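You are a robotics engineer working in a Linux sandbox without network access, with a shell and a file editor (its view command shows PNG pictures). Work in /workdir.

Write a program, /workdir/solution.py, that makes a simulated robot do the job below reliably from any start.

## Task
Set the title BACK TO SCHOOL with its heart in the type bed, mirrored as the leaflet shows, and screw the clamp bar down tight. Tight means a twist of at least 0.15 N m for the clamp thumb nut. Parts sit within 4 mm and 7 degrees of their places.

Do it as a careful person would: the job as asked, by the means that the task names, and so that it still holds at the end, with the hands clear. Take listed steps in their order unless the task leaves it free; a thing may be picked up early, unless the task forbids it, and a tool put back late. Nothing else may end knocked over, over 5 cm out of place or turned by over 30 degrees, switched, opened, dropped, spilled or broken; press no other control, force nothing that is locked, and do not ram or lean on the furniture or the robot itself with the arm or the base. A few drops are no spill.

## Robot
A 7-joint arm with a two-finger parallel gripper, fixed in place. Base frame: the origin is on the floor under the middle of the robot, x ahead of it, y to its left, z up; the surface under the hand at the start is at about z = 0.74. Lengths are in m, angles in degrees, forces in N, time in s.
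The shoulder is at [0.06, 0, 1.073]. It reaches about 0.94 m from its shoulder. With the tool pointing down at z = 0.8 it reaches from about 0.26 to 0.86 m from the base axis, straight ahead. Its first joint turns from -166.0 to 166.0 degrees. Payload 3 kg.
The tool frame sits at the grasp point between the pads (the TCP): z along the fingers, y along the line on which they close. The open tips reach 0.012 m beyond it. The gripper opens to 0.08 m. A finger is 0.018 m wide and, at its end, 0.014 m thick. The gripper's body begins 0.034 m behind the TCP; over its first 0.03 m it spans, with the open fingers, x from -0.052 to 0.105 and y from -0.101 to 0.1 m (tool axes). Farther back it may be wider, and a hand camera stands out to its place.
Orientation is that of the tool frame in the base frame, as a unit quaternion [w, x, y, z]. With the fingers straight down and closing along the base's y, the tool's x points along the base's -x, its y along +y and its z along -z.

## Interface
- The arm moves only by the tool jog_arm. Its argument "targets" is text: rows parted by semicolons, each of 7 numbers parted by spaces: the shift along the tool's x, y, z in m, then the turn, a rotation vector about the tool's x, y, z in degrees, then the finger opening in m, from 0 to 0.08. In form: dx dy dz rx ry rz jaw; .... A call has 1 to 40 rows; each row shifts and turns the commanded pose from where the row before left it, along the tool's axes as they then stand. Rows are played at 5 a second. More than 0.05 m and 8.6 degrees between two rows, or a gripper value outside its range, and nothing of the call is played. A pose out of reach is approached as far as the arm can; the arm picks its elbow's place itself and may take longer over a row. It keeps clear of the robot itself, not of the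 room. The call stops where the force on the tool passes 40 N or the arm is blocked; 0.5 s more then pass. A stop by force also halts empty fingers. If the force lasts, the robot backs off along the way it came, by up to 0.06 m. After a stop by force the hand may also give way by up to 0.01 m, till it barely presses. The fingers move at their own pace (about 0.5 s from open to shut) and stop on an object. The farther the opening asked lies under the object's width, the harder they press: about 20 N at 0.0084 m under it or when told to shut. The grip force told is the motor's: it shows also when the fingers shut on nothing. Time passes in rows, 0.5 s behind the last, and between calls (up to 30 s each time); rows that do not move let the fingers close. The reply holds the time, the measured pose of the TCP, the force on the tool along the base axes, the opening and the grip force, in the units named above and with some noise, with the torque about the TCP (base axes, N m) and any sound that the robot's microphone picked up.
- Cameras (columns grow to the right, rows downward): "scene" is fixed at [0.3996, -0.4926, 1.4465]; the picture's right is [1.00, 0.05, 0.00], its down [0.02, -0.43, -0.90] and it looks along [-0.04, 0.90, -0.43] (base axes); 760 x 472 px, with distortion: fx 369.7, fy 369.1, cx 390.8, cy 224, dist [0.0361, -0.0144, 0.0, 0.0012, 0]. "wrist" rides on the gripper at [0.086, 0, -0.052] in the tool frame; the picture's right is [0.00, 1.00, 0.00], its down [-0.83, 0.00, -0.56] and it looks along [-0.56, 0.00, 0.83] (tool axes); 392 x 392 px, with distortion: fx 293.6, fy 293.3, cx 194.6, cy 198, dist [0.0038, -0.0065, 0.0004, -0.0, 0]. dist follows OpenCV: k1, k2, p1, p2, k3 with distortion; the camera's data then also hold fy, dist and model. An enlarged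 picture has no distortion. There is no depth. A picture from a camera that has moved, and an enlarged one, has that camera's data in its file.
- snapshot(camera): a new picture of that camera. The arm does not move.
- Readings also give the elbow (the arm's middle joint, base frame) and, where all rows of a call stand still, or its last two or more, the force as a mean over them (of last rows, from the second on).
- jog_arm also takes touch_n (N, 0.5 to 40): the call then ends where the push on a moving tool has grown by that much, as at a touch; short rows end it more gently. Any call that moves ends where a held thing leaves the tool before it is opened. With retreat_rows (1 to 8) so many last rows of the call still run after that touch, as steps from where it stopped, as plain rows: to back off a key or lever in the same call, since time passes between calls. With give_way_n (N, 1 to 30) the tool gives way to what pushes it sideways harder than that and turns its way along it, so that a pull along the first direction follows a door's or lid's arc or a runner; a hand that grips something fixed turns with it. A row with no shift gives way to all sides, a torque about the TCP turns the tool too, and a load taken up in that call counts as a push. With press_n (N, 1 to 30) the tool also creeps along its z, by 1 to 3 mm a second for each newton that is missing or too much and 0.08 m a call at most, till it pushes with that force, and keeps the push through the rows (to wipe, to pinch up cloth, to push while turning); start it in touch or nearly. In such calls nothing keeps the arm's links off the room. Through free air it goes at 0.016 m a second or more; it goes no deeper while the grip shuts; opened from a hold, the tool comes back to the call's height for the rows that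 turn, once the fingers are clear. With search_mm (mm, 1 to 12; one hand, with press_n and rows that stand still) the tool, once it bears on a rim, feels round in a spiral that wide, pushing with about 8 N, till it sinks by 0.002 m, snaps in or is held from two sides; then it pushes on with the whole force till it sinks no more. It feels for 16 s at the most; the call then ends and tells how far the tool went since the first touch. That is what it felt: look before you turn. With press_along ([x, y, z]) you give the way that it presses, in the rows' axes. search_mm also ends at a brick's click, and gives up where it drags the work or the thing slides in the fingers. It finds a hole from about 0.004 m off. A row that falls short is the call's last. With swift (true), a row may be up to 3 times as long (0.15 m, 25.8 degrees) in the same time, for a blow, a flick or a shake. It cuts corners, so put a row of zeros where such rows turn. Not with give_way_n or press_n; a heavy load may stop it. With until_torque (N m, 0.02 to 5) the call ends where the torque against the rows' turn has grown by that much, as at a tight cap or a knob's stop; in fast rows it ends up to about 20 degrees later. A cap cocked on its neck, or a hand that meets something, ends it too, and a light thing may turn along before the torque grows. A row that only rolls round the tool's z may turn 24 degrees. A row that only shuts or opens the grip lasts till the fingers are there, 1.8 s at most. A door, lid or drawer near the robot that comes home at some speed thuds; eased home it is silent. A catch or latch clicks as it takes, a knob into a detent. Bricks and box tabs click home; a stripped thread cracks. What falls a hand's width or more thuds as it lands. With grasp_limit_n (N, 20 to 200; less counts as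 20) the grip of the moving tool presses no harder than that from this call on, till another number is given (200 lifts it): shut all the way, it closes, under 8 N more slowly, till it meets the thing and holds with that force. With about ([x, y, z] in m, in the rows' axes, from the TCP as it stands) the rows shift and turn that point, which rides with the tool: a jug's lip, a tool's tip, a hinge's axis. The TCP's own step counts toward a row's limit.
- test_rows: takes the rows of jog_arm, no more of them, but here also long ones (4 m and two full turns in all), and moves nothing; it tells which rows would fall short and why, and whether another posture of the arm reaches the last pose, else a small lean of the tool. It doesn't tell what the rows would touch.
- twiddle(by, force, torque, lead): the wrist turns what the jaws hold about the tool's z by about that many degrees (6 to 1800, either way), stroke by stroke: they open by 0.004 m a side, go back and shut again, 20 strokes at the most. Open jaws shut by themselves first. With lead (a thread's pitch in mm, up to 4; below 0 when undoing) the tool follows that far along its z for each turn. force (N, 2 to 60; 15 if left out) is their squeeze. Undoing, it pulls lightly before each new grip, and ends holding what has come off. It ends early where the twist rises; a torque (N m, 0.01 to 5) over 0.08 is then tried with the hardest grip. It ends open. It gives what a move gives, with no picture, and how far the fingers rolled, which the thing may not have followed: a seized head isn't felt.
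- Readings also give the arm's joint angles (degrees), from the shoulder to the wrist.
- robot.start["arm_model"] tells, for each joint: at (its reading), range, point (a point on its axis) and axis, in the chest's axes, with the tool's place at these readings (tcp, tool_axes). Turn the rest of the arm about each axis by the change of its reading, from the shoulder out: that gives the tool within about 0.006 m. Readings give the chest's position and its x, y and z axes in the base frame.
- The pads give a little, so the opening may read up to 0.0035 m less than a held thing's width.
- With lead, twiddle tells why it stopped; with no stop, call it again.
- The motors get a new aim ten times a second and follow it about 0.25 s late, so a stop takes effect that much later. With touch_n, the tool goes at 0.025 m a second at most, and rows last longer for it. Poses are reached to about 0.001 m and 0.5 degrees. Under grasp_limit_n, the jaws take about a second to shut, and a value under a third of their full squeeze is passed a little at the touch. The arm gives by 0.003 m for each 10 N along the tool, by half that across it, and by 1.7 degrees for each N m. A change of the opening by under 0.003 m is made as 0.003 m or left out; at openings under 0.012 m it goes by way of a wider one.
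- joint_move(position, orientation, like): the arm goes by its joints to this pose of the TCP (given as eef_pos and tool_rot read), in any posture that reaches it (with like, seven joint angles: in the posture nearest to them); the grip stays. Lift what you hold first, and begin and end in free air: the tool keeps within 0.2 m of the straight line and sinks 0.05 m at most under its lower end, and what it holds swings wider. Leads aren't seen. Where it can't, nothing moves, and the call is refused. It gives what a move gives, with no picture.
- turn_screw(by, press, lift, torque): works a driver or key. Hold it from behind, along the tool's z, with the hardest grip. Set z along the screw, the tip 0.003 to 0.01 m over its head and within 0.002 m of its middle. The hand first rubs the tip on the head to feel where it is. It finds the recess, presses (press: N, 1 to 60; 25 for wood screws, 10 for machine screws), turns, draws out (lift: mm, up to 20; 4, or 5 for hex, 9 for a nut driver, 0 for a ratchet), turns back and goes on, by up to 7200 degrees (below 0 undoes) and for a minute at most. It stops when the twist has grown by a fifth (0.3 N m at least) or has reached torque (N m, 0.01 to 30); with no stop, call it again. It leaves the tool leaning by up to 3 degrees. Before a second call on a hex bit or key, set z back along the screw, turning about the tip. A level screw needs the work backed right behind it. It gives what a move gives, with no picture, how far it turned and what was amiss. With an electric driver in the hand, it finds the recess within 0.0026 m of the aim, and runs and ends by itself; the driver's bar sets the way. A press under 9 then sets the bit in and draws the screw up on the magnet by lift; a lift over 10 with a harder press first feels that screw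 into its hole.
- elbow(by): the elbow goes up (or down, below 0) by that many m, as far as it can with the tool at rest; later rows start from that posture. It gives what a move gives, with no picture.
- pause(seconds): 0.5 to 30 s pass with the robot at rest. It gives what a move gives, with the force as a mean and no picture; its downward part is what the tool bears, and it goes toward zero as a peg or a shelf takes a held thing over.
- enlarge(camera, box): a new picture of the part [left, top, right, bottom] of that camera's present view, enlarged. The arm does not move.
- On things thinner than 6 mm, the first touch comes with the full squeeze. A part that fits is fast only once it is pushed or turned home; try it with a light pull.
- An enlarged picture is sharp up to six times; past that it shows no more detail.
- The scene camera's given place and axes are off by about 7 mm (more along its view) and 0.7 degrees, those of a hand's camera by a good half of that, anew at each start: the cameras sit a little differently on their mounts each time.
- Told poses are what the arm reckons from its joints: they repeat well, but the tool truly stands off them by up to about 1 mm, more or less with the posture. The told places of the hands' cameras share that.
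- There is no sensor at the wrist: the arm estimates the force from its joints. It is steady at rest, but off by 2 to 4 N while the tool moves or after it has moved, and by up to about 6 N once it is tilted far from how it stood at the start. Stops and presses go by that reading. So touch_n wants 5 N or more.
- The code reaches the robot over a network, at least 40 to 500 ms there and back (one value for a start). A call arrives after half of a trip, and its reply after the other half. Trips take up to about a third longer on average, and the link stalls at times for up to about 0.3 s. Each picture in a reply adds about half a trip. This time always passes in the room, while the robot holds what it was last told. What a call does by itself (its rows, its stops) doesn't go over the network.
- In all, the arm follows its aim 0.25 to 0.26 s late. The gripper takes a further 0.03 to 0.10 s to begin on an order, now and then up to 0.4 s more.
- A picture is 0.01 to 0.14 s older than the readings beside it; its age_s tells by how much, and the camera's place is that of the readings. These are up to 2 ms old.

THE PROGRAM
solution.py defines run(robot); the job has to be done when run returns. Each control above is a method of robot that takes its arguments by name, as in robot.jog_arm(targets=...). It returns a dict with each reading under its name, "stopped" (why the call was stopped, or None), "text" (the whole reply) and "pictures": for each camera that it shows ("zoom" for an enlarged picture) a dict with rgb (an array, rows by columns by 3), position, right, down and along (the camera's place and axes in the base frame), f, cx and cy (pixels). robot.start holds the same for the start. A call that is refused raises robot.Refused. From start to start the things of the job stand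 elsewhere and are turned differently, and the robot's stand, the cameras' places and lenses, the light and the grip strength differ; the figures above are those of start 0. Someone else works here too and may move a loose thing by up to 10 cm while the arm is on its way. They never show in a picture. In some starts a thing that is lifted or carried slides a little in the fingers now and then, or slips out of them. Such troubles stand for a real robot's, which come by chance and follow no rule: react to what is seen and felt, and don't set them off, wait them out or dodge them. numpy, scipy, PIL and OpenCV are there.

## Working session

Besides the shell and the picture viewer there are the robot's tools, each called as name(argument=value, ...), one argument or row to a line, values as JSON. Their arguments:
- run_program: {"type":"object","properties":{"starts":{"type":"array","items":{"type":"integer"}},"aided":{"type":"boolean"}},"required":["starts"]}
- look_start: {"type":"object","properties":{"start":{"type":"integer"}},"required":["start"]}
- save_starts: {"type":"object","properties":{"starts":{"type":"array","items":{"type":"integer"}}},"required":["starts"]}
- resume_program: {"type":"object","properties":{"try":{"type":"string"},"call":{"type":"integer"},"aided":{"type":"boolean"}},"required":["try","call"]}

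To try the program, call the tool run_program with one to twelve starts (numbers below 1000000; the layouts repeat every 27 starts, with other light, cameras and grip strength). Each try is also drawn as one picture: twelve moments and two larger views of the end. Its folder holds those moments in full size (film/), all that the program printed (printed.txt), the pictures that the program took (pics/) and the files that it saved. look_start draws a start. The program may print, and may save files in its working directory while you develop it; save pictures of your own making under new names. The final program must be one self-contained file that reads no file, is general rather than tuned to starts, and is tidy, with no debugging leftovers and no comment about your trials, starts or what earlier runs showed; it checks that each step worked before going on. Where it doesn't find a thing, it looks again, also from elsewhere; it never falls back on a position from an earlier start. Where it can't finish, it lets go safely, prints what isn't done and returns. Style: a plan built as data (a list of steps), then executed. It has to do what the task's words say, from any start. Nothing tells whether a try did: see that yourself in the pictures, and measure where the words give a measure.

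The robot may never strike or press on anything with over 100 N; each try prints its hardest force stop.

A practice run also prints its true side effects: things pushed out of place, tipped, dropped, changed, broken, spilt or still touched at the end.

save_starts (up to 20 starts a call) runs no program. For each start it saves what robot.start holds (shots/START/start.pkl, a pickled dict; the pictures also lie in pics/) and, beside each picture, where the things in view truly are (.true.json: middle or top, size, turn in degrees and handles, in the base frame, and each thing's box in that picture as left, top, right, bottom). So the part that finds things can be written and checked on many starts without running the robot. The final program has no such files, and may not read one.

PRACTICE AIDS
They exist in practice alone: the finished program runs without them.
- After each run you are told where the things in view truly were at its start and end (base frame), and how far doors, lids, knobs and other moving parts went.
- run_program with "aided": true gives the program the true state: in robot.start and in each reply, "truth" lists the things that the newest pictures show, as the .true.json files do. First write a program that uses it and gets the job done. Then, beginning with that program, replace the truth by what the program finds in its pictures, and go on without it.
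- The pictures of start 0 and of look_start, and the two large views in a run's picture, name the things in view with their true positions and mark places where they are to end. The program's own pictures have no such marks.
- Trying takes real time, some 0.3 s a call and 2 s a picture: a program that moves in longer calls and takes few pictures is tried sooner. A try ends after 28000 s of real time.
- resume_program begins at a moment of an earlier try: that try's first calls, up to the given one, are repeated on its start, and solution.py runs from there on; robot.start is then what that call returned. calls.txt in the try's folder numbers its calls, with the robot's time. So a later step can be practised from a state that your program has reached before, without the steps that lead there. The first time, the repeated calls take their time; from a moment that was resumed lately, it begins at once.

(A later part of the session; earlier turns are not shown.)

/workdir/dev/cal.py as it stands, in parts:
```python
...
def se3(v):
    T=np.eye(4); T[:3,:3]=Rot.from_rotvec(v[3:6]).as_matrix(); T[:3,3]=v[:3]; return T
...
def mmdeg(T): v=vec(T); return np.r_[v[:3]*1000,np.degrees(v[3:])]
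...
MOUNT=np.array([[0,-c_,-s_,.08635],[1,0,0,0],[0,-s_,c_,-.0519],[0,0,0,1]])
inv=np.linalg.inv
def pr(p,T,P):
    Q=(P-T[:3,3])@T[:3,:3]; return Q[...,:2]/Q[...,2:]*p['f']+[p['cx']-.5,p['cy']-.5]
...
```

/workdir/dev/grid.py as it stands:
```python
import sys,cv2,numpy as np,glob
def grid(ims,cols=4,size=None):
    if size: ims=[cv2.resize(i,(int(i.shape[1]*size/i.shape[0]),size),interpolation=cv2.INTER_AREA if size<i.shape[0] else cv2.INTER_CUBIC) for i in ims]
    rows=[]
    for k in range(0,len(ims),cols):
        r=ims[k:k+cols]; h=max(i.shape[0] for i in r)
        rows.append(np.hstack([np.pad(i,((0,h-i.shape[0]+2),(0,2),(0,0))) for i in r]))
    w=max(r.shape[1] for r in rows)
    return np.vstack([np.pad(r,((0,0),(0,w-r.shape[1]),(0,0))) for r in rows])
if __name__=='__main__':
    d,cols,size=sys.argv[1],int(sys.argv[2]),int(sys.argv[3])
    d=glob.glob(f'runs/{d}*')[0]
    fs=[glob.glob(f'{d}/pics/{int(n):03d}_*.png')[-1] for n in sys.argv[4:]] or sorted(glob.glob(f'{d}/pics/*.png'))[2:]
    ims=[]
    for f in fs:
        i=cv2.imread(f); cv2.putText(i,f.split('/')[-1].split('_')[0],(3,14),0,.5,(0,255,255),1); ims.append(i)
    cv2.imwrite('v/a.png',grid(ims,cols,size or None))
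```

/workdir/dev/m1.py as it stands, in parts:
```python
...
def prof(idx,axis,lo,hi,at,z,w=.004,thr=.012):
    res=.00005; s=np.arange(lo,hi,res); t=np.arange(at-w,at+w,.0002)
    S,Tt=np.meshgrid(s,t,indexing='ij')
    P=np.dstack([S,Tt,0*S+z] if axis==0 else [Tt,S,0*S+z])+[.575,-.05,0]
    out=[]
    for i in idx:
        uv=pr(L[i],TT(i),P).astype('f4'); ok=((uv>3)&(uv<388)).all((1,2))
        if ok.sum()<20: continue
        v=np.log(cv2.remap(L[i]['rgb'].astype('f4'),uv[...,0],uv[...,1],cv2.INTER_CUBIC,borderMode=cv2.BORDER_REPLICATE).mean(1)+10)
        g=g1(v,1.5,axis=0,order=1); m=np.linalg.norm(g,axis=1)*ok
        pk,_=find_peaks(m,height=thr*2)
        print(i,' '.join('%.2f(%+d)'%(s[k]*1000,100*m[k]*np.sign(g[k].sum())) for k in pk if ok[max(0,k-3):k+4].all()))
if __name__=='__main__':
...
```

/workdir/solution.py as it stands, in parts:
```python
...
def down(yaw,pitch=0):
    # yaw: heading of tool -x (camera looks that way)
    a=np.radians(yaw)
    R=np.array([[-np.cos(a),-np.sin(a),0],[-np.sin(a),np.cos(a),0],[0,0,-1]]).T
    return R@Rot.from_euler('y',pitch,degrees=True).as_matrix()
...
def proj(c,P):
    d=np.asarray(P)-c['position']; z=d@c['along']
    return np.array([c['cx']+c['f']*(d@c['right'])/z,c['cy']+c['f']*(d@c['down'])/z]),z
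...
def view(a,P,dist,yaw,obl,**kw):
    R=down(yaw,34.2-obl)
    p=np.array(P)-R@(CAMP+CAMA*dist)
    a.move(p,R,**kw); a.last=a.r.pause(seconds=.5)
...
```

```bash
cd /workdir
cat > dev/fing.py <<'E'
import sys; sys.path.insert(0,'dev')
from cal import *
from grid import grid
runs=sys.argv[1:]
D=[];C0=[]
for k,run in enumerate(runs):
    L=pickle.load(open(glob.glob(f'runs/{run}*')[0]+'/log.pkl','rb')); C=pickle.load(open(f'dev/cal{run}.pkl','rb')); C0.append(C['corr'])
    for p in L:
        if p['tag']=='fing' and p['f']>400: D.append((k,p,p['last']['opening']))
    if k==0: L0=L
def tri(uv1,uv2):
    T=MOUNT@C0[0]
    def f(X): return np.r_[pr(L0[1],T,X*[1,-1,1]-[0,L0[1]['last']['opening']/2,0])-uv1,pr(L0[7],T,X*[1,-1,1]-[0,L0[7]['last']['opening']/2,0])-uv2]
    return least_squares(f,np.zeros(3)).x
def onx(uv,x):
    T=MOUNT@C0[0];p=L0[7]; d=T[:3,:3]@np.r_[(np.array(uv)-[p['cx']-.5,p['cy']-.5])/p['f'],1]; X=T[:3,3]+d*(x-T[0,3])/d[0]
    return (X+[0,p['last']['opening']/2,0])*[1,-1,1]
V=[tri((113,59),(177,60)),tri((50,186),(143,187)),tri((72,59),(132,60)),tri((208,62),(260,62)),tri((52,192),(155,192)),tri((108,290),(180,290)),tri((185,282),(255,282)),tri((60,75),(125,75))]
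V+=[onx((90,188),V[1][0]),onx((0,268),V[1][0]),onx((82,391),V[5][0]),onx((184,282),V[6][0])]
V=np.array(V); print(V*1000)
E=[(0,1),(2,0),(0,3),(4,5),(11,6),(7,8),(8,9),(5,10)]
t=np.linspace(.15,.85,12)[:,None]
def pts(V2,o):
    P=[];Tn=[];I=[]
    for s,W in zip((-1,1),V2):
        W=(W+[0,o/2,0])*[1,s,1]
        for n,(a,b) in enumerate(E): P.append(W[a]+(W[b]-W[a])*t); Tn.append((W[b]-W[a])/np.linalg.norm(W[b]-W[a])+0*t); I+=[n+len(E)*(s>0)]*len(t)
    return np.vstack(P),np.vstack(Tn),np.array(I)
nv=V.size
def unpack(x):
    W=V+x[:nv].reshape(-1,3); d=x[nv:2*nv].reshape(-1,3)
    return (W-d,W+d),[MOUNT@c@se3(x[2*nv+6*k:2*nv+6*k+6]) for k,c in enumerate(C0)]
x=np.zeros(2*nv+6*len(C0))
for reach in (6,3,2):
    V2,Ts=unpack(x); M=[]
    for k,p,o in D:
        P,Tn,I=pts(V2,o); uv=pr(p,Ts[k],P); tn=pr(p,Ts[k],P+Tn*1e-4)-uv; tn/=np.linalg.norm(tn,axis=1)[:,None]; n=tn[:,::-1]*[1,-1]
        s=np.arange(-reach-1,reach+1.01,.5); im=cv2.GaussianBlur(p['rgb'].astype('f4'),(0,0),.8)
        pf=sum(cv2.remap(im,*(uv[:,None]+n[:,None]*s[None,:,None]+tn[:,None]*q).astype('f4').transpose(2,0,1),cv2.INTER_CUBIC) for q in(-2,0,2))/3
        g=np.linalg.norm(pf[:,2:]-pf[:,:-2],axis=2); j=g[:,1:-1].argmax(1)+1; r=np.arange(len(g))
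        a,b,c=g[r,j-1],g[r,j],g[r,j+1]; off=s[j+1]+.25*(a-c)/(a-2*b+c-1e-9)
        ok=((uv>6)&(uv<385)).all(1)&(b>8)&(b>=a)&(b>=c)
        M.append((ok,(uv+n*off[:,None])[ok],n[ok],I[ok]))
    def res(x):
        V2,Ts=unpack(x)
        return np.concatenate([((pr(p,Ts[k],pts(V2,o)[0][m[0]])-m[1])*m[2]).sum(1) for (k,p,o),m in zip(D,M)])
    def f(x):
        r=res(x); r=r/np.sqrt(np.sqrt(1+(r/.3)**2))
        return np.r_[r/.3,x[:nv]/.001,x[nv:2*nv]/.00005,x[2*nv:]/np.tile([.0002]*3+[.001]*3,len(C0))]
    x=least_squares(f,x,x_scale=1e-3).x
    r=res(x); print('rms px',np.sqrt(np.mean(r**2)),np.median(abs(r)))
V2,Ts=unpack(x); print(np.hstack(V2)*1000)
I=np.concatenate([m[3] for m in M]); print([round(r[I==i].std(),2) for i in range(2*len(E))])
for k in range(len(C0)): print(mmdeg(se3(x[2*nv+6*k:2*nv+6*k+6])),'at tcp',mmdeg(Ts[k]@inv(MOUNT@C0[k])))
pickle.dump((V2,E),open('dev/fing.pkl','wb'))
E
python3 dev/fing.py 006 007
```

```text
[[  8.858   8.875   9.679]
 [  6.358   9.84   -3.899]
 [  7.654  14.24   10.683]
 [  4.815   0.492  12.705]
 [  8.609   7.882  -5.905]
 [ -9.042   7.834  -6.061]
 [ -9.088  -0.011  -5.192]
 [  7.776  14.444   8.46 ]
 [  6.358  15.008  -4.041]
 [  6.358  20.941 -11.946]
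 [ -9.042  15.443 -15.702]
 [ -9.088   7.588  -5.166]]
rms px 1.211627580959703 0.169182234568574
rms px 0.6715099000580034 0.15138681760645745
rms px 0.5450027233686723 0.14689389911900935
[[  8.529   9.394   9.807   8.538   9.413   9.784]
 [  8.355   9.407  -3.854   8.458   9.456  -3.855]
 [  8.029  13.955  10.322   7.936  13.954  10.229]
 [  8.652   0.807   9.312   8.664   0.808   9.306]
 [  8.573   8.04   -5.737   8.573   8.026  -5.795]
 [ -9.283   7.938  -5.907  -9.278   7.977  -5.836]
 [ -8.713  -0.007  -5.512  -8.709  -0.007  -5.503]
 [  8.416  14.373   8.391   8.428  14.253   8.391]
 [  8.442  14.396  -5.708   8.445  14.391  -5.871]
 [ 11.495  17.27  -11.895  11.491  17.295 -11.883]
 [-10.178  14.013 -16.398 -10.191  14.018 -16.395]
 [ -8.558   7.589  -5.79   -8.552   7.589  -5.781]]
[np.float64(0.46), np.float64(0.19), np.float64(0.64), np.float64(0.32), np.float64(0.14), np.float64(0.21), np.float64(1.15), np.float64(0.2), np.float64(0.24), np.float64(0.29), np.float64(1.28), np.float64(0.41), np.float64(0.24), np.float64(0.27), np.float64(1.01), np.float64(0.32)]
[ 0.007  0.349  0.141  0.083 -0.027  0.062] at tcp [-0.286 -0.079  0.045 -0.013  0.083  0.066]
[ 0.033 -0.068  0.383 -0.092 -0.029  0.015] at tcp [-0.246 -0.022  0.216  0.015 -0.092  0.029]
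```

```bash
cd /workdir
cat > src/20_geometry.py <<'E'
# --------------------------------------------------------------------------------------
# Poses (4 x 4 matrices) and boxes
# --------------------------------------------------------------------------------------


def pose_of(position=(0, 0, 0), rotation=None):
    pose = np.eye(4)
    pose[:3, 3] = position
    if rotation is not None:
        pose[:3, :3] = rotation
    return pose


def turn(axis, degrees):
    return Rotation.from_rotvec(np.radians(degrees) * np.asarray(axis, float)).as_matrix()


def from_twist(twist):
    return pose_of(twist[:3], Rotation.from_rotvec(twist[3:]).as_matrix())


def to_twist(pose):
    return np.r_[pose[:3, 3], Rotation.from_matrix(pose[:3, :3]).as_rotvec()]


def apply(pose, points):
    return np.asarray(points, float) @ pose[:3, :3].T + pose[:3, 3]


def shifted(pose, shift):
    return pose_of(shift) @ pose


def unit(vectors):
    return vectors / np.maximum(norm(vectors, axis=-1, keepdims=True), 1e-12)


def heading(vector):
    return np.degrees(np.arctan2(vector[1], vector[0]))


def wrap(angle, period=360.0):
    return (angle + period / 2) % period - period / 2


def angle_between(a, b):
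    return np.degrees(np.arctan2(norm(np.cross(a, b)), np.dot(a, b)))


def swing(a, b):
    """The shortest rotation that takes direction a to direction b."""
    return turn(unit(np.cross(a, b)), angle_between(a, b))


def box_edges(low, high):
    """The twelve edges of a box, each with the normals of the two faces that meet there."""
    bounds, axes = np.array([low, high], float), np.eye(3)
    for along, i, j in itertools.product(range(3), (0, 1), (0, 1)):
        a, b = (along + 1) % 3, (along + 2) % 3
        ends = bounds.copy()
        ends[:, a], ends[:, b] = bounds[i, a], bounds[j, b]
        yield ends, axes[a] * (2 * i - 1), axes[b] * (2 * j - 1)


def box_corners(low, high):
    return np.array(list(itertools.product(*zip(low, high))), float)


def box_distance(points, low, high):
    return norm(np.maximum(0, np.maximum(np.subtract(low, points), np.subtract(points, high))), axis=-1)


def behind_box(points, eye, low, high):
    """Tells for each point whether the box hides it from the eye."""
    way = eye - points
    way = np.where(np.abs(way) < 1e-9, 1e-9, way)
    a, b = (np.asarray(low) - points) / way, (np.asarray(high) - points) / way
    return np.maximum(np.minimum(a, b).max(1), 0) < np.minimum(np.maximum(a, b).min(1), 1)


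def along_lines(lines, spacing, trim=0.0):
    """Sample points on straight lines, and the direction of the line at each."""
    points, tangents = [], []
    for a, b in np.asarray(lines, float):
        length, way = norm(b - a), unit(b - a)
        count = max(1, round((length - 2 * trim) / spacing))
        at = trim + (np.arange(count) + 0.5) / count * (length - 2 * trim)
        points.append(a + at[:, None] * way)
        tangents.append(np.tile(way, (count, 1)))
    return np.vstack(points), np.vstack(tangents)


def along_circle(centre, radius, count):
    angle = np.linspace(0, 2 * np.pi, count, endpoint=False)
    outward = np.c_[np.cos(angle), np.sin(angle), np.zeros(count)]
    return centre + radius * outward, np.cross(Z, outward)


def joined(*samples):
    return np.vstack([s[0] for s in samples]), np.vstack([s[1] for s in samples])


E
cat > src/30_vision.py <<'E'
# --------------------------------------------------------------------------------------
# Pictures, and fitting a shape's edges to them
# --------------------------------------------------------------------------------------


class View:
    """An undistorted picture with the pose of the camera that took it."""

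    def __init__(self, picture, correction=np.eye(4)):
        self.rgb = np.asarray(picture["rgb"])
        self.size = np.array(self.rgb.shape[1::-1])
        self.f = picture["f"]
        self.centre = np.array([picture["cx"], picture["cy"]]) - 0.5
        u, _, v = np.linalg.svd(np.array([picture[k] for k in ("right", "down", "along")]).T)
        self.told = pose_of(picture["position"], u @ v)
        self.pose = self.told @ correction
        self.tool = self.told @ inv(CAMERA_MOUNT)
        self.smooth = cv2.GaussianBlur(self.rgb.astype(np.float32), (0, 0), 0.7)
        logs = np.log(self.smooth + 8)
        self.redness = logs[..., 0] - logs[..., 1]
        self.yellowness = logs[..., 1] - logs[..., 2]
        self.screens = []  # boxes (pose, low, high) that hide whatever lies behind them

    @property
    def eye(self):
        return self.pose[:3, 3]

    def project(self, points):
        local = (np.asarray(points, float) - self.eye) @ self.pose[:3, :3]
        return local[..., :2] / np.maximum(local[..., 2:], 1e-3) * self.f + self.centre

    def onto_plane(self, pixels, point, normal=Z):
        flat = (np.asarray(pixels, float) - self.centre) / self.f
        rays = flat @ self.pose[:3, :2].T + self.pose[:3, 2]
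        return self.eye + rays * (np.dot(point - self.eye, normal) / (rays @ normal))[..., None]

    def shows(self, points, margin=3):
        points = np.atleast_2d(points)
        pixels = self.project(points)
        shown = ((pixels >= margin) & (pixels <= self.size - 1 - margin)).all(1)
        for pose, low, high in self.screens:
            back = inv(pose)
            shown &= ~behind_box(apply(back, points), apply(back, self.eye), low, high)
        return shown

    def outline(self, boxes):
        """The mask of the pixels that these boxes cover."""
        mask = np.zeros(self.rgb.shape[:2], np.uint8)
        for pose, low, high in boxes:
            pixels = np.clip(self.project(apply(pose, box_corners(low, high))), -2e4, 2e4)
            cv2.fillConvexPoly(mask, cv2.convexHull(np.round(pixels).astype(np.int32)), 1)
        return mask > 0

    def scale(self, point):
        """Pixels per metre at a point."""
        return self.f / max(0.02, np.dot(point - self.eye, self.pose[:3, 2]))


def sample(image, pixels):
    pixels = pixels.astype(np.float32)
    return cv2.remap(image, pixels[..., 0], pixels[..., 1], cv2.INTER_LINEAR, borderMode=cv2.BORDER_REPLICATE)


def blobs(mask, least=1):
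    """The pixels (column, row) of each connected part of a mask, largest first."""
    count, labels, stats, _ = cv2.connectedComponentsWithStats(mask.astype(np.uint8))
    order = sorted(range(1, count), key=lambda k: -stats[k, cv2.CC_STAT_AREA])
    return [np.argwhere(labels == k)[:, ::-1] for k in order if stats[k, cv2.CC_STAT_AREA] >= least]


class EdgeSearch:
    """The colour steps that a view shows across a shape's edges, near where they are expected."""

    def __init__(self, view, shape, pose, reach):
        points, tangents = shape.edges(apply(inv(pose), view.eye))
        shown = view.shows(apply(pose, points))
        self.view, self.points = view, points[shown]
        if not shown.any():
            return
        world = apply(pose, self.points)
        self.scales = view.f / ((world - view.eye) @ view.pose[:3, 2])
        self.pixels = view.project(world)
        along = unit(view.project(world + 1e-4 * tangents[shown] @ pose[:3, :3].T) - self.pixels)
        self.across = along[:, ::-1] * [1, -1]
        half = int(np.clip(reach * np.median(self.scales), 3, 80)) + 2
        offsets = np.arange(-half, half + 1.0)
        line = self.pixels[:, None] + self.across[:, None] * offsets[:, None]
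        colours = np.mean([sample(view.smooth, line + k * along[:, None]) for k in (-3, -1.5, 0, 1.5, 3)], axis=0)
        step = norm(colours[:, 2:] - colours[:, :-2], axis=2)
        before, here, after = step[:, :-2], step[:, 1:-1], step[:, 2:]
        peak = (here >= before) & (here > after)
        faint = 2.0 + 0.03 * colours.mean(axis=(1, 2))[:, None]
        strength = np.where(peak, here**2 / (here**2 + faint**2) * np.minimum(here / (8 * faint), 1) ** 0.5, 0)
        at = offsets[2:-2] + 0.5 * (before - after) / np.where(peak, before - 2 * here + after, -1e9)
        best = np.argsort(-strength, axis=1)[:, :8]
        self.strength = np.take_along_axis(strength, best, 1)
        self.at = np.take_along_axis(at, best, 1)

    def offsets(self, pose):
        return ((self.view.project(apply(pose, self.points)) - self.pixels) * self.across).sum(1)

    def match(self, pose, spread):
        """For each sample: how far off its edge lies, in pixels, and how surely there is one."""
        gaps = self.at - self.offsets(pose)[:, None]
        width = np.maximum(spread * self.scales, 0.8)[:, None]
        weights = self.strength * np.exp(-0.5 * (gaps / width) ** 2)
        total = weights.sum(1)
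        return (weights * gaps).sum(1) / (total + 1e-9), total / (total + 0.12)

    def slopes(self, pose):
        here = self.offsets(pose)
        return np.column_stack([(self.offsets(pose @ nudge) - here) / 1e-5 for nudge in NUDGES])


NUDGES = [from_twist(1e-5 * row) for row in np.eye(6)]


def fit_edges(views, shape, pose, doubt, spreads):
    """Moves a shape from a guessed pose until its edges lie on those in the views.

    doubt tells how far off the guess may be (mm along, then degrees about, the shape's axes);
    spreads tells, round by round, how far from its edge a sample may lie (mm).
    Returns the pose and the share of the shape's edges that the views bear out.
    """
    guess = pose
    stiffness = np.diag(1 / np.r_[np.multiply(doubt[:3], MM), np.radians(doubt[3:])] ** 2)
    support = 0.0
    for spread in np.multiply(spreads, MM):
        searches = [EdgeSearch(view, shape, pose, 3 * spread) for view in views]
        searches = [search for search in searches if len(search.points)]
        if sum(len(search.points) for search in searches) < 20:
            return pose, 0.0
        slopes = [search.slopes(pose) for search in searches]
        for _ in range(5):
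            matrix, pull, sureness = stiffness.copy(), stiffness @ to_twist(inv(pose) @ guess), []
            for search, slope in zip(searches, slopes):
                gap, sure = search.match(pose, spread)
                weight = sure / np.maximum(spread * search.scales, 1.0) ** 2
                matrix += slope.T @ (slope * weight[:, None])
                pull += slope.T @ (gap * weight)
                sureness.append(sure)
            pose = pose @ from_twist(np.linalg.solve(matrix, pull))
            support = float(np.concatenate(sureness).mean())
    return pose, support


E
cat > src/00_head.py <<'E'
"""Sets BACK (heart) TO / SCHOOL, mirrored, in the type bed, lays the clamp bar on and screws it down."""

import itertools
from dataclasses import dataclass
from functools import lru_cache

import cv2
import numpy as np
from numpy.linalg import inv, norm
from scipy.spatial.transform import Rotation

MM = 0.001
X, Y, Z = np.eye(3)

CAMERA_MOUNT = np.array([[0, -0.826797, -0.5625, 0.08635],
                         [1, 0, 0, 0],
                         [0, -0.5625, 0.826797, -0.0519],
                         [0, 0, 0, 1]])


E
cat > dev/m2.py <<'E'
import sys; sys.path.insert(0,'dev')
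import pickle
from grid import grid
for f in('00_head','20_geometry','30_vision'): exec(open(f'src/{f}.py').read())
np.set_printoptions(precision=2,suppress=True,linewidth=160)
from scipy.optimize import least_squares
def load(run):
    import glob
    L=pickle.load(open(glob.glob(f'runs/{run}*')[0]+'/log.pkl','rb')); C=pickle.load(open(f'dev/cal{run}.pkl','rb'))
    V=[]
    for p in L:
        v=View(p,C['corr']); v.pose=C['Ts'].get(p['last']['clock'],v.pose); v.p=p; V.append(v)
    return V
def rect(v,T,half,res=.05e-3):
    a=np.arange(-half[0],half[0]+1e-9,res);b=np.arange(half[1],-half[1]-1e-9,-res)
    A,B=np.meshgrid(a,b); return sample(v.smooth,v.project(apply(T,np.dstack([A,B,0*A]))))
from scipy.signal import find_peaks
from scipy.ndimage import gaussian_filter1d as g1
def prof(v,T,o,d,w,lo,hi,thr=1.0):
    s=np.arange(lo,hi,.05); t=np.linspace(-1,1,21)
    P=(np.array(o)+s[:,None,None]*np.array(d)+t[None,:,None]*np.array(w))*MM
    c=sample(v.smooth,v.project(apply(T,P))).mean(1); g=g1(c,1.5,axis=0,order=1); m=norm(g,axis=1)
    return ' '.join('%.2f(%+d)'%(s[k],m[k]*np.sign(g[k].sum())) for k in find_peaks(m,height=thr)[0])
if __name__=='__main__':
    V=load('006')
    class B:
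        def edges(s,eye):
            bx=np.array([[[-10,-15,0],[10,15,5]],[[-10,-12,5],[10,12,21]]])*MM
            P,T=along_lines([e for b in bx for e,n1,n2 in box_edges(*b) if max((eye-e[0])@n1,(eye-e[0])@n2)>0],.001,.001)
            ok=~(behind_box(P,eye,bx[0,0]+1e-4,bx[0,1]-1e-4)|behind_box(P,eye,bx[1,0]+1e-4,bx[1,1]-1e-4))
            return P[ok],T[ok]
    T,s=fit_edges(V[57:64],B(),pose_of([.56,-.212,.746],turn(Z,82)),[3]*6,[1,.5,.3,.2]); print(to_twist(T)*[1e3,1e3,1e3,57.3,57.3,57.3],s)
    for i in (57,61):
        print(i,'x top',prof(V[i],T,[0,0,21],X,Y*4,-13,13)); print('  y top',prof(V[i],T,[0,0,21],Y,X,-17,17)); print('  y foot',prof(V[i],T,[0,0,4.7],Y,X,-17,17)); print('  glyph y',prof(V[i],T,[5,0,23],Y,X,-11,11))
    for i in (58,59,60,63):
        e=apply(inv(T),V[i].eye); print(i,e*1000)
        if abs(e[0])>abs(e[1]):
            sx=np.sign(e[0]); print('  z side',prof(V[i],T,[10*sx,0,0],Z,Y*4,-3,23)); print('  y foot',prof(V[i],T,[9.7*sx,0,2.5],Y,Z,-17,17)); print('  y body',prof(V[i],T,[9.7*sx,0,15],Y,Z,-17,17))
        else:
            sy=np.sign(e[1]); print('  z foot',prof(V[i],T,[0,15*sy,0],Z,X*4,-3,8)); print('  z body',prof(V[i],T,[0,12*sy,0],Z,X,2,23)); print('  z glyph',prof(V[i],T,[5,10*sy,0],Z,X,19,25));print('  x foot',prof(V[i],T,[0,14.7*sy,2.5],X,Z,-13,13)); print('  x body',prof(V[i],T,[0,11.7*sy,13],X,Z,-13,13))
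    V=load('007')
    T=pose_of([.67,-.05,.753],turn(Z,-90))
    for i in (35,37,39):
        print('bar',i,apply(inv(T),V[i].eye)*1000); print('  x tab',prof(V[i],T,[0,0,4],X,Y*.5,75,125,.4)); print('  x top',prof(V[i],T,[0,0,13],X,Y*.5,75,92,.4)); print('  y tab',prof(V[i],T,[106,0,4],Y,X*.5,-15,15,.4)); print('  y top',prof(V[i],T,[80,0,13],Y,X*.5,-15,15,.4))
    print('  z tab',prof(V[37],T,[100,-8,0],Z,X*3,-3,16,.3)); print('  z top',prof(V[37],T,[80,-8,0],Z,X*3,-3,16,.3))
    T=pose_of([.706,.158,.746])
    for i in (41,43):
        print('nut',i,apply(inv(T),V[i].eye)*1000); print('  x',prof(V[i],T,[0,0,11],X,Y*.5,-30,15,2)); print('  y',prof(V[i],T,[0,0,11],Y,X*.5,-15,15,2))
E
python3 dev/m2.py
```

```text
[ 560.58 -212.26  746.5     0.01    0.23   81.66] 0.8157822857799515
57 x top -10.80(-1) -10.00(+35) -9.20(-2) -7.20(-25) -3.55(+8) -2.85(+1) -2.05(+4) 3.55(-9) 7.20(+17) 7.90(+2) 8.55(+5) 9.85(-27)
  y top -14.65(-1) -13.85(+16) -12.60(-6) -11.80(+18) -10.05(-2) -6.50(+2) -2.40(-1) -1.30(-15) 2.35(+25) 3.80(+1) 4.80(+1) 6.35(-1) 9.55(+1) 9.95(+1) 11.15(+1) 11.85(-10) 12.20(+1) 12.80(-1) 13.05(+1) 13.70(-22)
  y foot -15.85(-1) -14.95(+15) -13.60(-6) -12.70(+17) -10.85(-1) -10.60(-1) -7.00(+1) -2.50(-1) -1.30(-14) 2.70(+24) 4.25(+1) 5.35(+1) 6.95(-1) 10.50(+1) 10.95(+1) 12.25(+1) 13.00(-9) 13.40(+1) 14.10(-1) 14.35(+1) 15.05(-20)
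  glyph y -9.95(-24) 10.05(+27)
61 x top -12.20(+15) -10.70(+1) -9.95(+19) -9.50(-1) -9.30(-1) -7.15(-28) -6.80(+11) -3.25(+7) -2.15(+3) 3.10(-1) 3.60(-14) 4.00(+9) 7.65(+16) 8.60(+7) 9.85(-28)
  y top -13.55(+16) -12.60(-4) -11.90(+16) -10.15(-2) -6.50(+2) -5.20(+1) -1.90(-4) -1.45(-18) 2.20(+20) 2.75(+1) 3.60(+1) 4.10(+1) 6.35(-2) 9.90(+2) 11.05(+1) 11.80(-15) 12.15(+1) 14.10(-17)
  y foot -15.05(+15) -14.05(-4) -13.80(-4) -13.25(+15) -12.40(-1) -12.00(-2) -11.45(-23) -7.35(+14) -6.75(+1) -4.45(-1) -2.40(-2) -1.85(-10) 2.15(+11) 6.65(-10) 10.70(+23) 11.30(+1) 12.00(+2) 12.55(-10) 13.20(-1) 14.10(+1) 15.05(-20)
  glyph y -10.55(-2) -10.10(-22) 10.00(+22)
58 [  1.71 150.54 131.78]
  z foot -0.35(-8) 0.20(+9) 5.05(+10) 5.95(-3) 7.85(-2)
  z body 2.25(+10) 3.15(-3) 5.50(-8) 6.00(+4) 20.45(+13) 21.10(-2) 22.45(-4)
  z glyph 19.10(+8) 19.45(-4) 19.95(-3) 20.75(-26) 23.05(+13)
  x foot -10.00(+17) -9.50(-9) 9.60(-2) 9.95(+4)
  x body -10.05(+14) -9.70(-10) 9.75(-4) 10.10(-5)
59 [-149.44    2.44  130.08]
  z side -0.25(-2) 0.25(+12) 0.75(-1) 5.05(+5) 5.95(-8) 20.35(+10) 20.90(-6) 21.40(-2) 22.40(-1) 22.85(-13)
  y foot -15.00(+9) -14.05(-1) 15.05(-10)
  y body -13.60(+14) -12.70(-2) -12.05(+1) -11.65(+2) -11.10(-2) 11.80(-7) 12.15(+4) 13.35(+2) 14.05(-15)
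60 [  -0.88 -133.45  148.54]
  z foot -0.60(-4) 0.05(+7) 5.00(+9) 6.05(-4) 7.75(-1)
  z body 2.40(-4) 4.15(-1) 5.10(-5) 5.85(+2) 20.35(+12) 21.05(-1) 21.45(-1) 22.65(-3)
  z glyph 19.65(-2) 20.55(-20) 22.80(+9)
  x foot -10.05(+19) -9.65(-14) 9.50(-2) 9.80(+2) 10.05(-9) 12.85(+1)
  x body -10.10(+19) -9.75(-14) 9.60(-2) 10.05(-16)
63 [150.79  -0.2  131.3 ]
  z side -0.35(-1) 0.10(+2) 4.90(+3) 5.75(-2) 20.45(+19) 21.80(-7) 22.75(-18)
  y foot -15.80(-1) -15.10(+4) -14.80(-10) 14.70(+9)
  y body -13.75(+17) -12.60(-4) -12.00(-24) 11.90(+29) 12.30(-1) 12.90(+2) 13.65(-19)
bar 35 [102.   -15.28 206.16]
  x tab 80.40(+0) 82.25(+0) 84.60(-8) 85.15(+2) 85.80(+3) 91.00(+0) 95.05(+0) 102.25(-6) 102.95(+2) 103.90(+0) 108.00(+0) 109.35(+2) 110.85(+0) 115.45(+0) 115.85(+0) 119.75(+7) 120.85(+0) 122.45(+0) 124.30(+0) 124.80(+0)
  x top 77.80(+0) 78.25(+0) 81.70(+0) 85.40(-8) 85.90(+2) 86.50(+3) 88.35(+0)
  y tab -11.10(+0) -10.00(+1) -9.45(-2) -7.45(-4) -4.40(+0) -2.85(-8) -2.10(+4) -1.45(+0) 0.75(+0) 1.60(+0) 3.90(-2) 4.35(+3) 5.75(+0) 7.55(+0) 8.80(+2) 9.15(+2) 10.30(+1) 14.05(+2) 14.75(-1)
  y top -10.80(+0) -10.25(+2) -9.65(-1) -7.85(-3) -7.30(-8) -6.65(+8) -6.20(+0) 2.35(+0) 7.85(-6) 8.50(+9) 9.20(+2) 10.10(+0) 12.75(+2) 13.55(-1)
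bar 37 [ 102.42 -151.98  135.45]
  x tab 79.95(+0) 80.70(+0) 81.30(+0) 85.10(+2) 85.80(+1) 86.25(+0) 90.15(+0) 93.00(+0) 93.65(+0) 94.00(+0) 96.35(+0) 98.40(+0) 101.65(+0) 102.35(-4) 102.90(+0) 104.70(+1) 105.65(+0) 106.95(-1) 109.35(+4) 119.85(+14) 121.85(+0) 124.05(+0) 124.80(+2)
  x top 77.80(+0) 78.25(+0) 80.00(+0) 81.05(+0) 81.95(+0) 83.40(+0) 85.90(+3) 86.65(+12) 89.70(+0) 91.80(+0)
  y tab -11.60(-1) -7.40(+3) -3.00(+2) -2.20(+4) -0.95(+0) -0.25(-11) 4.20(+3) 8.65(+10) 10.55(+0)
  y top -7.40(+7) -6.65(-5) 7.85(+10) 13.90(+1) 14.65(-1)
bar 39 [239.75 -19.71 148.84]
  x tab 75.15(+2) 76.20(-4) 85.10(+0) 102.35(-2) 106.00(+1) 107.20(+3) 108.35(+0) 108.80(+0) 109.45(-4) 119.95(-3) 123.10(+4)
  x top 85.20(+2) 86.35(-4)
  y tab -14.85(+0) -12.05(+0) -10.40(+1) -9.80(-1) -8.40(+0) -7.20(-5) -4.25(+0) -3.80(+0) -2.60(-2) -1.00(+0) -0.55(+0) -0.30(+0) 1.70(+0) 2.20(+0) 4.30(+2) 4.95(+0) 5.25(+0) 8.75(+7) 10.30(+0) 12.60(+0) 13.20(+2) 13.75(-1) 14.10(-1)
  y top -11.00(+1) -10.25(-1) -9.40(+0) -8.30(-2) -7.80(+1) -7.20(-4) -6.35(+0) -5.35(+0) -4.95(+0) -1.05(+0) -0.60(+0) 3.65(+0) 6.75(+0) 8.40(+4) 9.45(+0) 11.15(+1) 11.75(-1)
  z tab -0.50(+0) 0.60(-2) 4.55(+3) 9.80(+0) 13.25(+0)
  z top 0.50(+0) 4.50(+0) 4.95(+2) 5.45(-1) 13.50(+8) 14.15(-6)
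nut 41 [-32.89  -1.55 202.99]
  x -21.10(+2) -20.30(-2) -11.15(-4) -9.45(+29) -2.70(-28) 3.90(+23) 10.60(-18) 10.95(+7)
  y -10.35(-6) -9.70(+26) -2.90(-26) -1.75(+5) 3.60(+22) 10.35(-21) 11.70(+3)
nut 43 [-156.87   -1.99  128.67]
  x -22.30(-7) -20.10(+4) -9.55(+4) -2.80(-14) 3.70(+13) 10.40(+6) 14.25(+2)
  y -10.45(+4) -10.25(-4) -9.70(+5) -2.90(-21) 3.60(+18) 10.35(-10) 11.00(+6)
```

```bash
cd /workdir
cat > dev/mat.py <<'E'
import sys; sys.path.insert(0,'dev')
import pickle,json
for f in('00_head','20_geometry','30_vision'): exec(open(f'src/{f}.py').read())
np.set_printoptions(precision=3,suppress=True,linewidth=160)
L=pickle.load(open('runs/006_start17/log.pkl','rb'))
print({t['name']:t for p in L for t in p['reply']['truth'] if 'type' not in t['name'] and 'clamp' not in t['name']})
allp=[]
for s in list(range(30))+[54,55]:
    st=pickle.load(open(f'shots/{s}/start.pkl','rb')); v=View(st['pictures']['scene'])
    m=cv2.morphologyEx(((v.redness<-.15)&(v.smooth[...,1]>30)).astype('u1'),cv2.MORPH_CLOSE,np.ones((3,3)))
    B=blobs(m,50); P=v.onto_plane(np.vstack(B),np.array([0,0,.746]))
    (cx,cy),(w,h),a=cv2.minAreaRect(P[:,:2].astype('f4'))
    if w<h: w,h,a=h,w,a+90
    T=pose_of([cx,cy,.746],turn(Z,a))
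    if T[:2,1]@[cx,cy]<0: T=T@pose_of(rotation=turn(Z,180))
    t=json.load(open(f'shots/{s}/pics/000_scene.true.json'))['things']
    Q=apply(inv(T),[o['centre'] for o in t]); allp.append(Q)
    print(s,len(B),np.array([w,h]),round(heading(T[:3,0])),'robot',apply(inv(T),[.06,0,0])[:2],Q.min(0)[:2],Q.max(0)[:2])
E
python3 dev/mat.py
```

```text
{}
0 1 [0.784 0.331] -45 robot [ 0.059 -0.794] [-0.323 -0.269] [0.441 0.068]
1 2 [0.947 0.634] -45 robot [ 0.012 -0.548] [-0.345 -0.132] [0.324 0.267]
2 1 [0.766 0.334] -90 robot [ 0.039 -0.622] [-0.344 -0.304] [0.386 0.057]
3 1 [0.768 0.324] -44 robot [ 0.037 -0.713] [-0.307 -0.231] [0.398 0.129]
4 1 [0.773 0.332] -45 robot [-0.049 -0.678] [-0.277 -0.19 ] [0.406 0.113]
5 5 [0.839 0.649] -45 robot [ 0.016 -0.471] [-0.385 -0.072] [0.336 0.317]
6 1 [0.745 0.319] -90 robot [-0.035 -0.61 ] [-0.284 -0.274] [0.39  0.095]
7 1 [0.768 0.323] -44 robot [ 0.033 -0.734] [-0.313 -0.288] [0.405 0.103]
8 1 [0.756 0.341] -45 robot [-0.031 -0.73 ] [-0.299 -0.339] [0.34  0.108]
9 1 [0.766 0.324] -44 robot [-0.005 -0.716] [-0.257 -0.261] [0.391 0.105]
10 1 [0.769 0.325] -45 robot [-0.009 -0.663] [-0.279 -0.294] [0.434 0.118]
11 1 [0.765 0.321] -45 robot [ 0.002 -0.705] [-0.275 -0.254] [0.433 0.133]
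12 1 [0.741 0.317] -89 robot [-0.107 -0.595] [-0.294 -0.257] [0.392 0.123]
13 1 [0.781 0.327] -46 robot [-0.024 -0.699] [-0.254 -0.275] [0.444 0.091]
14 1 [0.745 0.325] -46 robot [ 0.097 -0.663] [-0.283 -0.293] [0.396 0.115]
15 1 [0.758 0.321] -45 robot [ 0.053 -0.761] [-0.213 -0.228] [0.442 0.085]
16 1 [0.755 0.326] -44 robot [-0.051 -0.665] [-0.358 -0.156] [0.346 0.125]
17 1 [0.755 0.323] -91 robot [-0.043 -0.619] [-0.317 -0.243] [0.403 0.099]
18 1 [0.8  0.33] -46 robot [ 0.084 -0.748] [-0.237 -0.345] [0.413 0.081]
19 1 [0.77  0.319] -90 robot [ 0.034 -0.642] [-0.326 -0.267] [0.375 0.126]
20 1 [0.773 0.324] -45 robot [ 0.051 -0.67 ] [-0.254 -0.309] [0.402 0.121]
21 1 [0.773 0.324] -45 robot [ 0.089 -0.666] [-0.237 -0.293] [0.357 0.102]
22 1 [0.768 0.321] -90 robot [-0.099 -0.643] [-0.253 -0.261] [0.439 0.121]
23 1 [0.781 0.326] -90 robot [-0.146 -0.601] [-0.282 -0.197] [0.398 0.123]
24 1 [0.757 0.317] -91 robot [ 0.243 -0.698] [-0.343 -0.181] [0.393 0.094]
25 1 [0.779 0.328] -135 robot [-0.193 -0.614] [-0.288 -0.274] [0.37  0.072]
26 1 [0.784 0.332] -45 robot [ 0.071 -0.734] [-0.226 -0.332] [0.38  0.096]
27 1 [0.761 0.319] -45 robot [ 0.042 -0.764] [-0.338 -0.24 ] [0.426 0.099]
28 1 [0.779 0.325] -45 robot [ 0.085 -0.712] [-0.278 -0.296] [0.392 0.102]
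29 1 [0.761 0.323] -91 robot [ 0.063 -0.598] [-0.326 -0.283] [0.403 0.083]
54 1 [0.735 0.329] -45 robot [ 0.037 -0.784] [-0.341 -0.261] [0.422 0.079]
55 1 [0.76  0.319] -44 robot [ 0.072 -0.719] [-0.279 -0.303] [0.389 0.095]
```

```bash
cd /workdir
cat > src/50_arm.py <<'E'
# --------------------------------------------------------------------------------------
# The arm and its camera
# --------------------------------------------------------------------------------------


class Setback(Exception):
    """A step did not work out; it may be tried again."""


def pointing_down(yaw, pitch=0.0):
    """A tool rotation whose camera looks toward the heading yaw; pitch raises the camera's side."""
    return turn(Z, yaw) @ np.diag([-1.0, 1.0, -1.0]) @ turn(Y, pitch)


def lean_and_yaw(pose):
    lean = swing(-Z, pose[:3, 2])
    return Rotation.from_matrix(lean).as_rotvec(), heading(-lean.T @ pose[:3, 0])


def bearing(point):
    return heading(point - SHOULDER)


def wrist_roll(pose):
    """About how far the last joint stands from the middle of its range at this pose."""
    return wrap(bearing(pose[:3, 3]) - lean_and_yaw(pose)[1] - ROLL_MIDDLE)


def stretch(pose):
    """The least distance from the shoulder to the wrist at this pose."""
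    way = pose[:3, 3] - WRIST_BEHIND * pose[:3, 2] - SHOULDER
    along = way @ pose[:3, 2]
    return np.hypot(along, norm(way - along * pose[:3, 2]) - WRIST_ASIDE)


def viewpoint(target, distance, yaw, slant):
    """The tool pose from which the camera looks at a point, slant degrees off the vertical."""
    rotation = pointing_down(yaw, CAMERA_SLANT - slant)
    return pose_of(target - rotation @ apply(CAMERA_MOUNT, distance * Z), rotation)


def between(a, b, share):
    twist = to_twist(inv(a) @ b)
    return a @ from_twist(share * twist)


class Arm:
    """Moves the tool to poses in the base frame and takes pictures with the hand camera."""

    def __init__(self, robot):
        self.robot = robot
        self.reading = robot.start
        self.jaw = min(JAW_OPEN, self.opening)
        self.correction = np.eye(4)  # the camera's true pose in its told one
        self.bias = View(robot.start["pictures"]["wrist"]).tool[:3, 3] - self.reading["eef_pos"]
        self.aim = self.pose

    @property
    def pose(self):
        w, x, y, z = self.reading["tool_rot"]
        return pose_of(self.reading["eef_pos"] + self.bias, Rotation.from_quat([x, y, z, w]).as_matrix())

    @property
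    def opening(self):
        return self.reading["opening"]

    def _text(self, stations):
        rows, last = [], self.aim
        for pose, jaw in stations:
            twist = to_twist(inv(last) @ pose)
            rows.append(" ".join(f"{value:.6f}" for value in (*twist[:3], *np.degrees(twist[3:]), jaw)))
            last = pose
        return "; ".join(rows)

    def play(self, stations, free=True, **options):
        """Plays (pose, opening) rows; returns why they were stopped, or None."""
        for first in range(0, len(stations), 40):
            part = stations[first:first + 40]
            self.reading = self.robot.jog_arm(targets=self._text(part), **options)
            self.aim, self.jaw = part[-1]
            if self.reading["stopped"] or "press_n" in options:
                self.aim = self.pose
                return self.reading["stopped"]
        if free:
            self.aim = between(self.aim, self.pose, 0.35)
        return None

    def move(self, *goals, jaw=None, step=0.04, rest=1, **options):
        """Goes through the goals in straight lines."""
        jaw = self.jaw if jaw is None else float(np.clip(jaw, 0, JAW_OPEN))
        poses = [self.aim]
        for goal in goals:
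            last = poses[-1]
            twist = to_twist(inv(last) @ goal)
            count = int(max(norm(twist[:3]) / step, np.degrees(norm(twist[3:])) / 8.4)) + 1
            poses += [between(last, goal, (k + 1) / count) for k in range(count)]
        return self.play([(pose, jaw) for pose in poses[1:] + [poses[-1]] * rest], **options)

    def set_jaw(self, opening, **options):
        self.move(jaw=opening, rest=3, free=False, **options)

    def route(self, goal, height, start=None):
        """Waypoints up to a height, across, and down to the goal, keeping the last joint in range."""
        if start is None:
            start = self.aim
            joint = self.reading["joint angles"][6] - ROLL_MIDDLE
            roll_from = joint + wrap(wrist_roll(start) - joint)
        else:
            roll_from = wrist_roll(start)
        roll_to = wrist_roll(goal)
        a, b = (np.r_[pose[:2, 3], max(pose[2, 3], height)] for pose in (start, goal))
        lean_from, lean_to = lean_and_yaw(start)[0], lean_and_yaw(goal)[0]
        count = int(max(norm(b - a) / 0.075, abs(roll_to - roll_from - wrap(bearing(b) - bearing(a))) / 23)) + 1
        waypoints = []
        for share in np.linspace(0, 1, count + 1):
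            point = a + share * (b - a)
            outward = (point - SHOULDER) * [1, 1, 0]
            if 0 < share < 1:
                point = point + unit(outward) * max(0.0, NEAREST - norm(outward))
            lean = Rotation.from_rotvec(lean_from + share * (lean_to - lean_from)).as_matrix()
            yaw = bearing(point) - ROLL_MIDDLE - (roll_from + share * (roll_to - roll_from))
            waypoints.append(pose_of(point, lean @ pointing_down(yaw)))
        return waypoints + [goal]

    def reaches(self, waypoints):
        reply = self.robot.test_rows(targets=self._text([(pose, self.jaw) for pose in waypoints]))
        return "would fall short" not in reply

    def settle(self, goal, miss, tries=14):
        """Steps aside and back until the tool happens to stop where miss(pose) is at most 1."""
        for attempt in range(tries):
            if miss(self.pose) <= 1 + 0.06 * attempt:
                return True
            aside = turn(Z, 137 * attempt) @ [1.3 * MM, 0, 1.5 * MM]
            self.move(shifted(goal, aside), shifted(goal, aside), goal, rest=3)
        return miss(self.pose) <= 2

    def look(self, points=None, margin=0.0):
        """A picture by the hand camera, enlarged to what holds these points with a margin around them."""
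        start = self.robot.start["pictures"]["wrist"]
        size = np.array(start["rgb"].shape[1::-1])
        low, high = np.zeros(2), size
        if points is not None:
            local = apply(inv(self.pose @ CAMERA_MOUNT @ self.correction), np.atleast_2d(points))
            depth = np.maximum(local[:, 2:], 0.02)
            pixels = local[:, :2] / depth * start["f"] + [start["cx"], start["cy"]]
            low = np.clip((pixels - margin * start["f"] / depth).min(0), 0, size)
            high = np.clip((pixels + margin * start["f"] / depth).max(0), 0, size)
            half = np.clip((high - low).max(), size.min() / 6, size.min()) / 2
            middle = np.clip((low + high) / 2, half, size - half)
            low, high = middle - half, middle + half
        reply = self.robot.enlarge(camera="wrist", box=[int(round(v)) for v in (*low, *high)])
        view = View(reply["pictures"]["zoom"], self.correction)
        view.screens = [(view.tool, *box) for box in finger_boxes(self.opening)]
        self.bias = view.tool[:3, 3] - self.reading["eef_pos"]
        return view


E
cat >> src/00_head.py <<'E'
CAMERA_SLANT = 34.2
SHOULDER = np.array([0.06, 0.0, 1.073])
WRIST_BEHIND, WRIST_ASIDE = 0.207, 0.088
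ROLL_MIDDLE = -45.0
NEAREST = 0.33
JAW_OPEN = 0.08


E
cat > dev/p5.py <<'E'
import pickle
def finger_boxes(o): return []
def find_mat(view):
    m=cv2.morphologyEx(((view.redness<-.15)&(view.smooth[...,1]>30)).astype('u1'),cv2.MORPH_CLOSE,np.ones((3,3)))
    parts=[view.onto_plane(b,.746*Z)[:,:2].astype('f4') for b in blobs(m,50)]
    P=parts[0]
    for q in parts[1:]:
        sides=cv2.minAreaRect(np.vstack([P,q]))[1]
        if max(sides)<.82 and min(sides)<.36: P=np.vstack([P,q])
    (cx,cy),(w,h),a=cv2.minAreaRect(P)
    if w<h: a+=90
    T=pose_of([cx,cy,.746],turn(Z,a))
    return T if T[:2,1]@[cx,cy]>0 else T@pose_of(rotation=turn(Z,180))
def run(robot):
    log=[]; enl=robot.enlarge; tag=['']
    class R:
        def __getattr__(s,k): return getattr(robot,k)
        def enlarge(s,**kw):
            r=enl(**kw); p=dict(r['pictures']['zoom']); p['tag']=tag[0]; p['truth']=r['truth']; p['last']={k:v for k,v in arm.reading.items() if k not in('pictures','truth')}; log.append(p); return r
    arm=Arm(R())
    def go(goal,h=.86):
        w=arm.route(goal,h)
        if not arm.reaches(w): print('unreachable',tag); return False
        s=arm.move(*w,rest=3)
        if s: print('stopped',s)
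        return True
    sv=View(robot.start['pictures']['scene']); mat=find_mat(sv); yaw=heading(mat[:3,1])
    things=list(robot.start['truth']); xs=[-.28,.03,.33]
    if apply(inv(mat),arm.pose[:3,3])[0]>0: xs=xs[::-1]
    for k,x in enumerate(xs):
        tag[0]='wide'; go(viewpoint(apply(mat,[x,-.12,0]),.42,yaw,12),1.0); arm.look()
        for t in log[-1]['truth']:
            if t not in things: things.append(t)
        for t in things:
            q=apply(inv(mat),t['centre'])
            if np.argmin(abs(np.array(xs)-q[0]))==k and('block' in t['name'] and (t['tilt'] or t['name'][7:9] in('e ','n ') or round(t['yaw'])%3==0)):
                tag[0]='far'; arm.look(t['centre'],.035); log[-1]['thing']=t
        if k==1:
            tag[0]='fing'
            for jaw in (0,.08):
                arm.set_jaw(jaw)
                for s in ((-1,1) if jaw else (0,)): arm.look(apply(arm.pose,[0,s*(jaw/2+.008),-.002]),.02)
    bed=things[0]; c=np.array(bed['centre']); tag[0]='bed'
    ys=sorted([bed['yaw']+d for d in(0,90,180,270)],key=lambda y:abs(wrap(y-bearing(c)-30)))
    for y,sl in((ys[0],15),(ys[2],34)):
        if go(viewpoint(c,.23,y,sl)): arm.look()
    for t in things:
        if 'block' in t['name'] and t['tilt']>15:
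            c=np.array(t['centre']); tag[0]='near'
            if go(viewpoint(c,.2,bearing(c),35)): arm.look(c,.035); log[-1]['thing']=t
    pickle.dump(log,open('log.pkl','wb')); pickle.dump((things,mat),open('things.pkl','wb'))
E
cat src/00_head.py src/20_geometry.py src/30_vision.py src/50_arm.py dev/p5.py > solution.py
```

```text
(no output)
```

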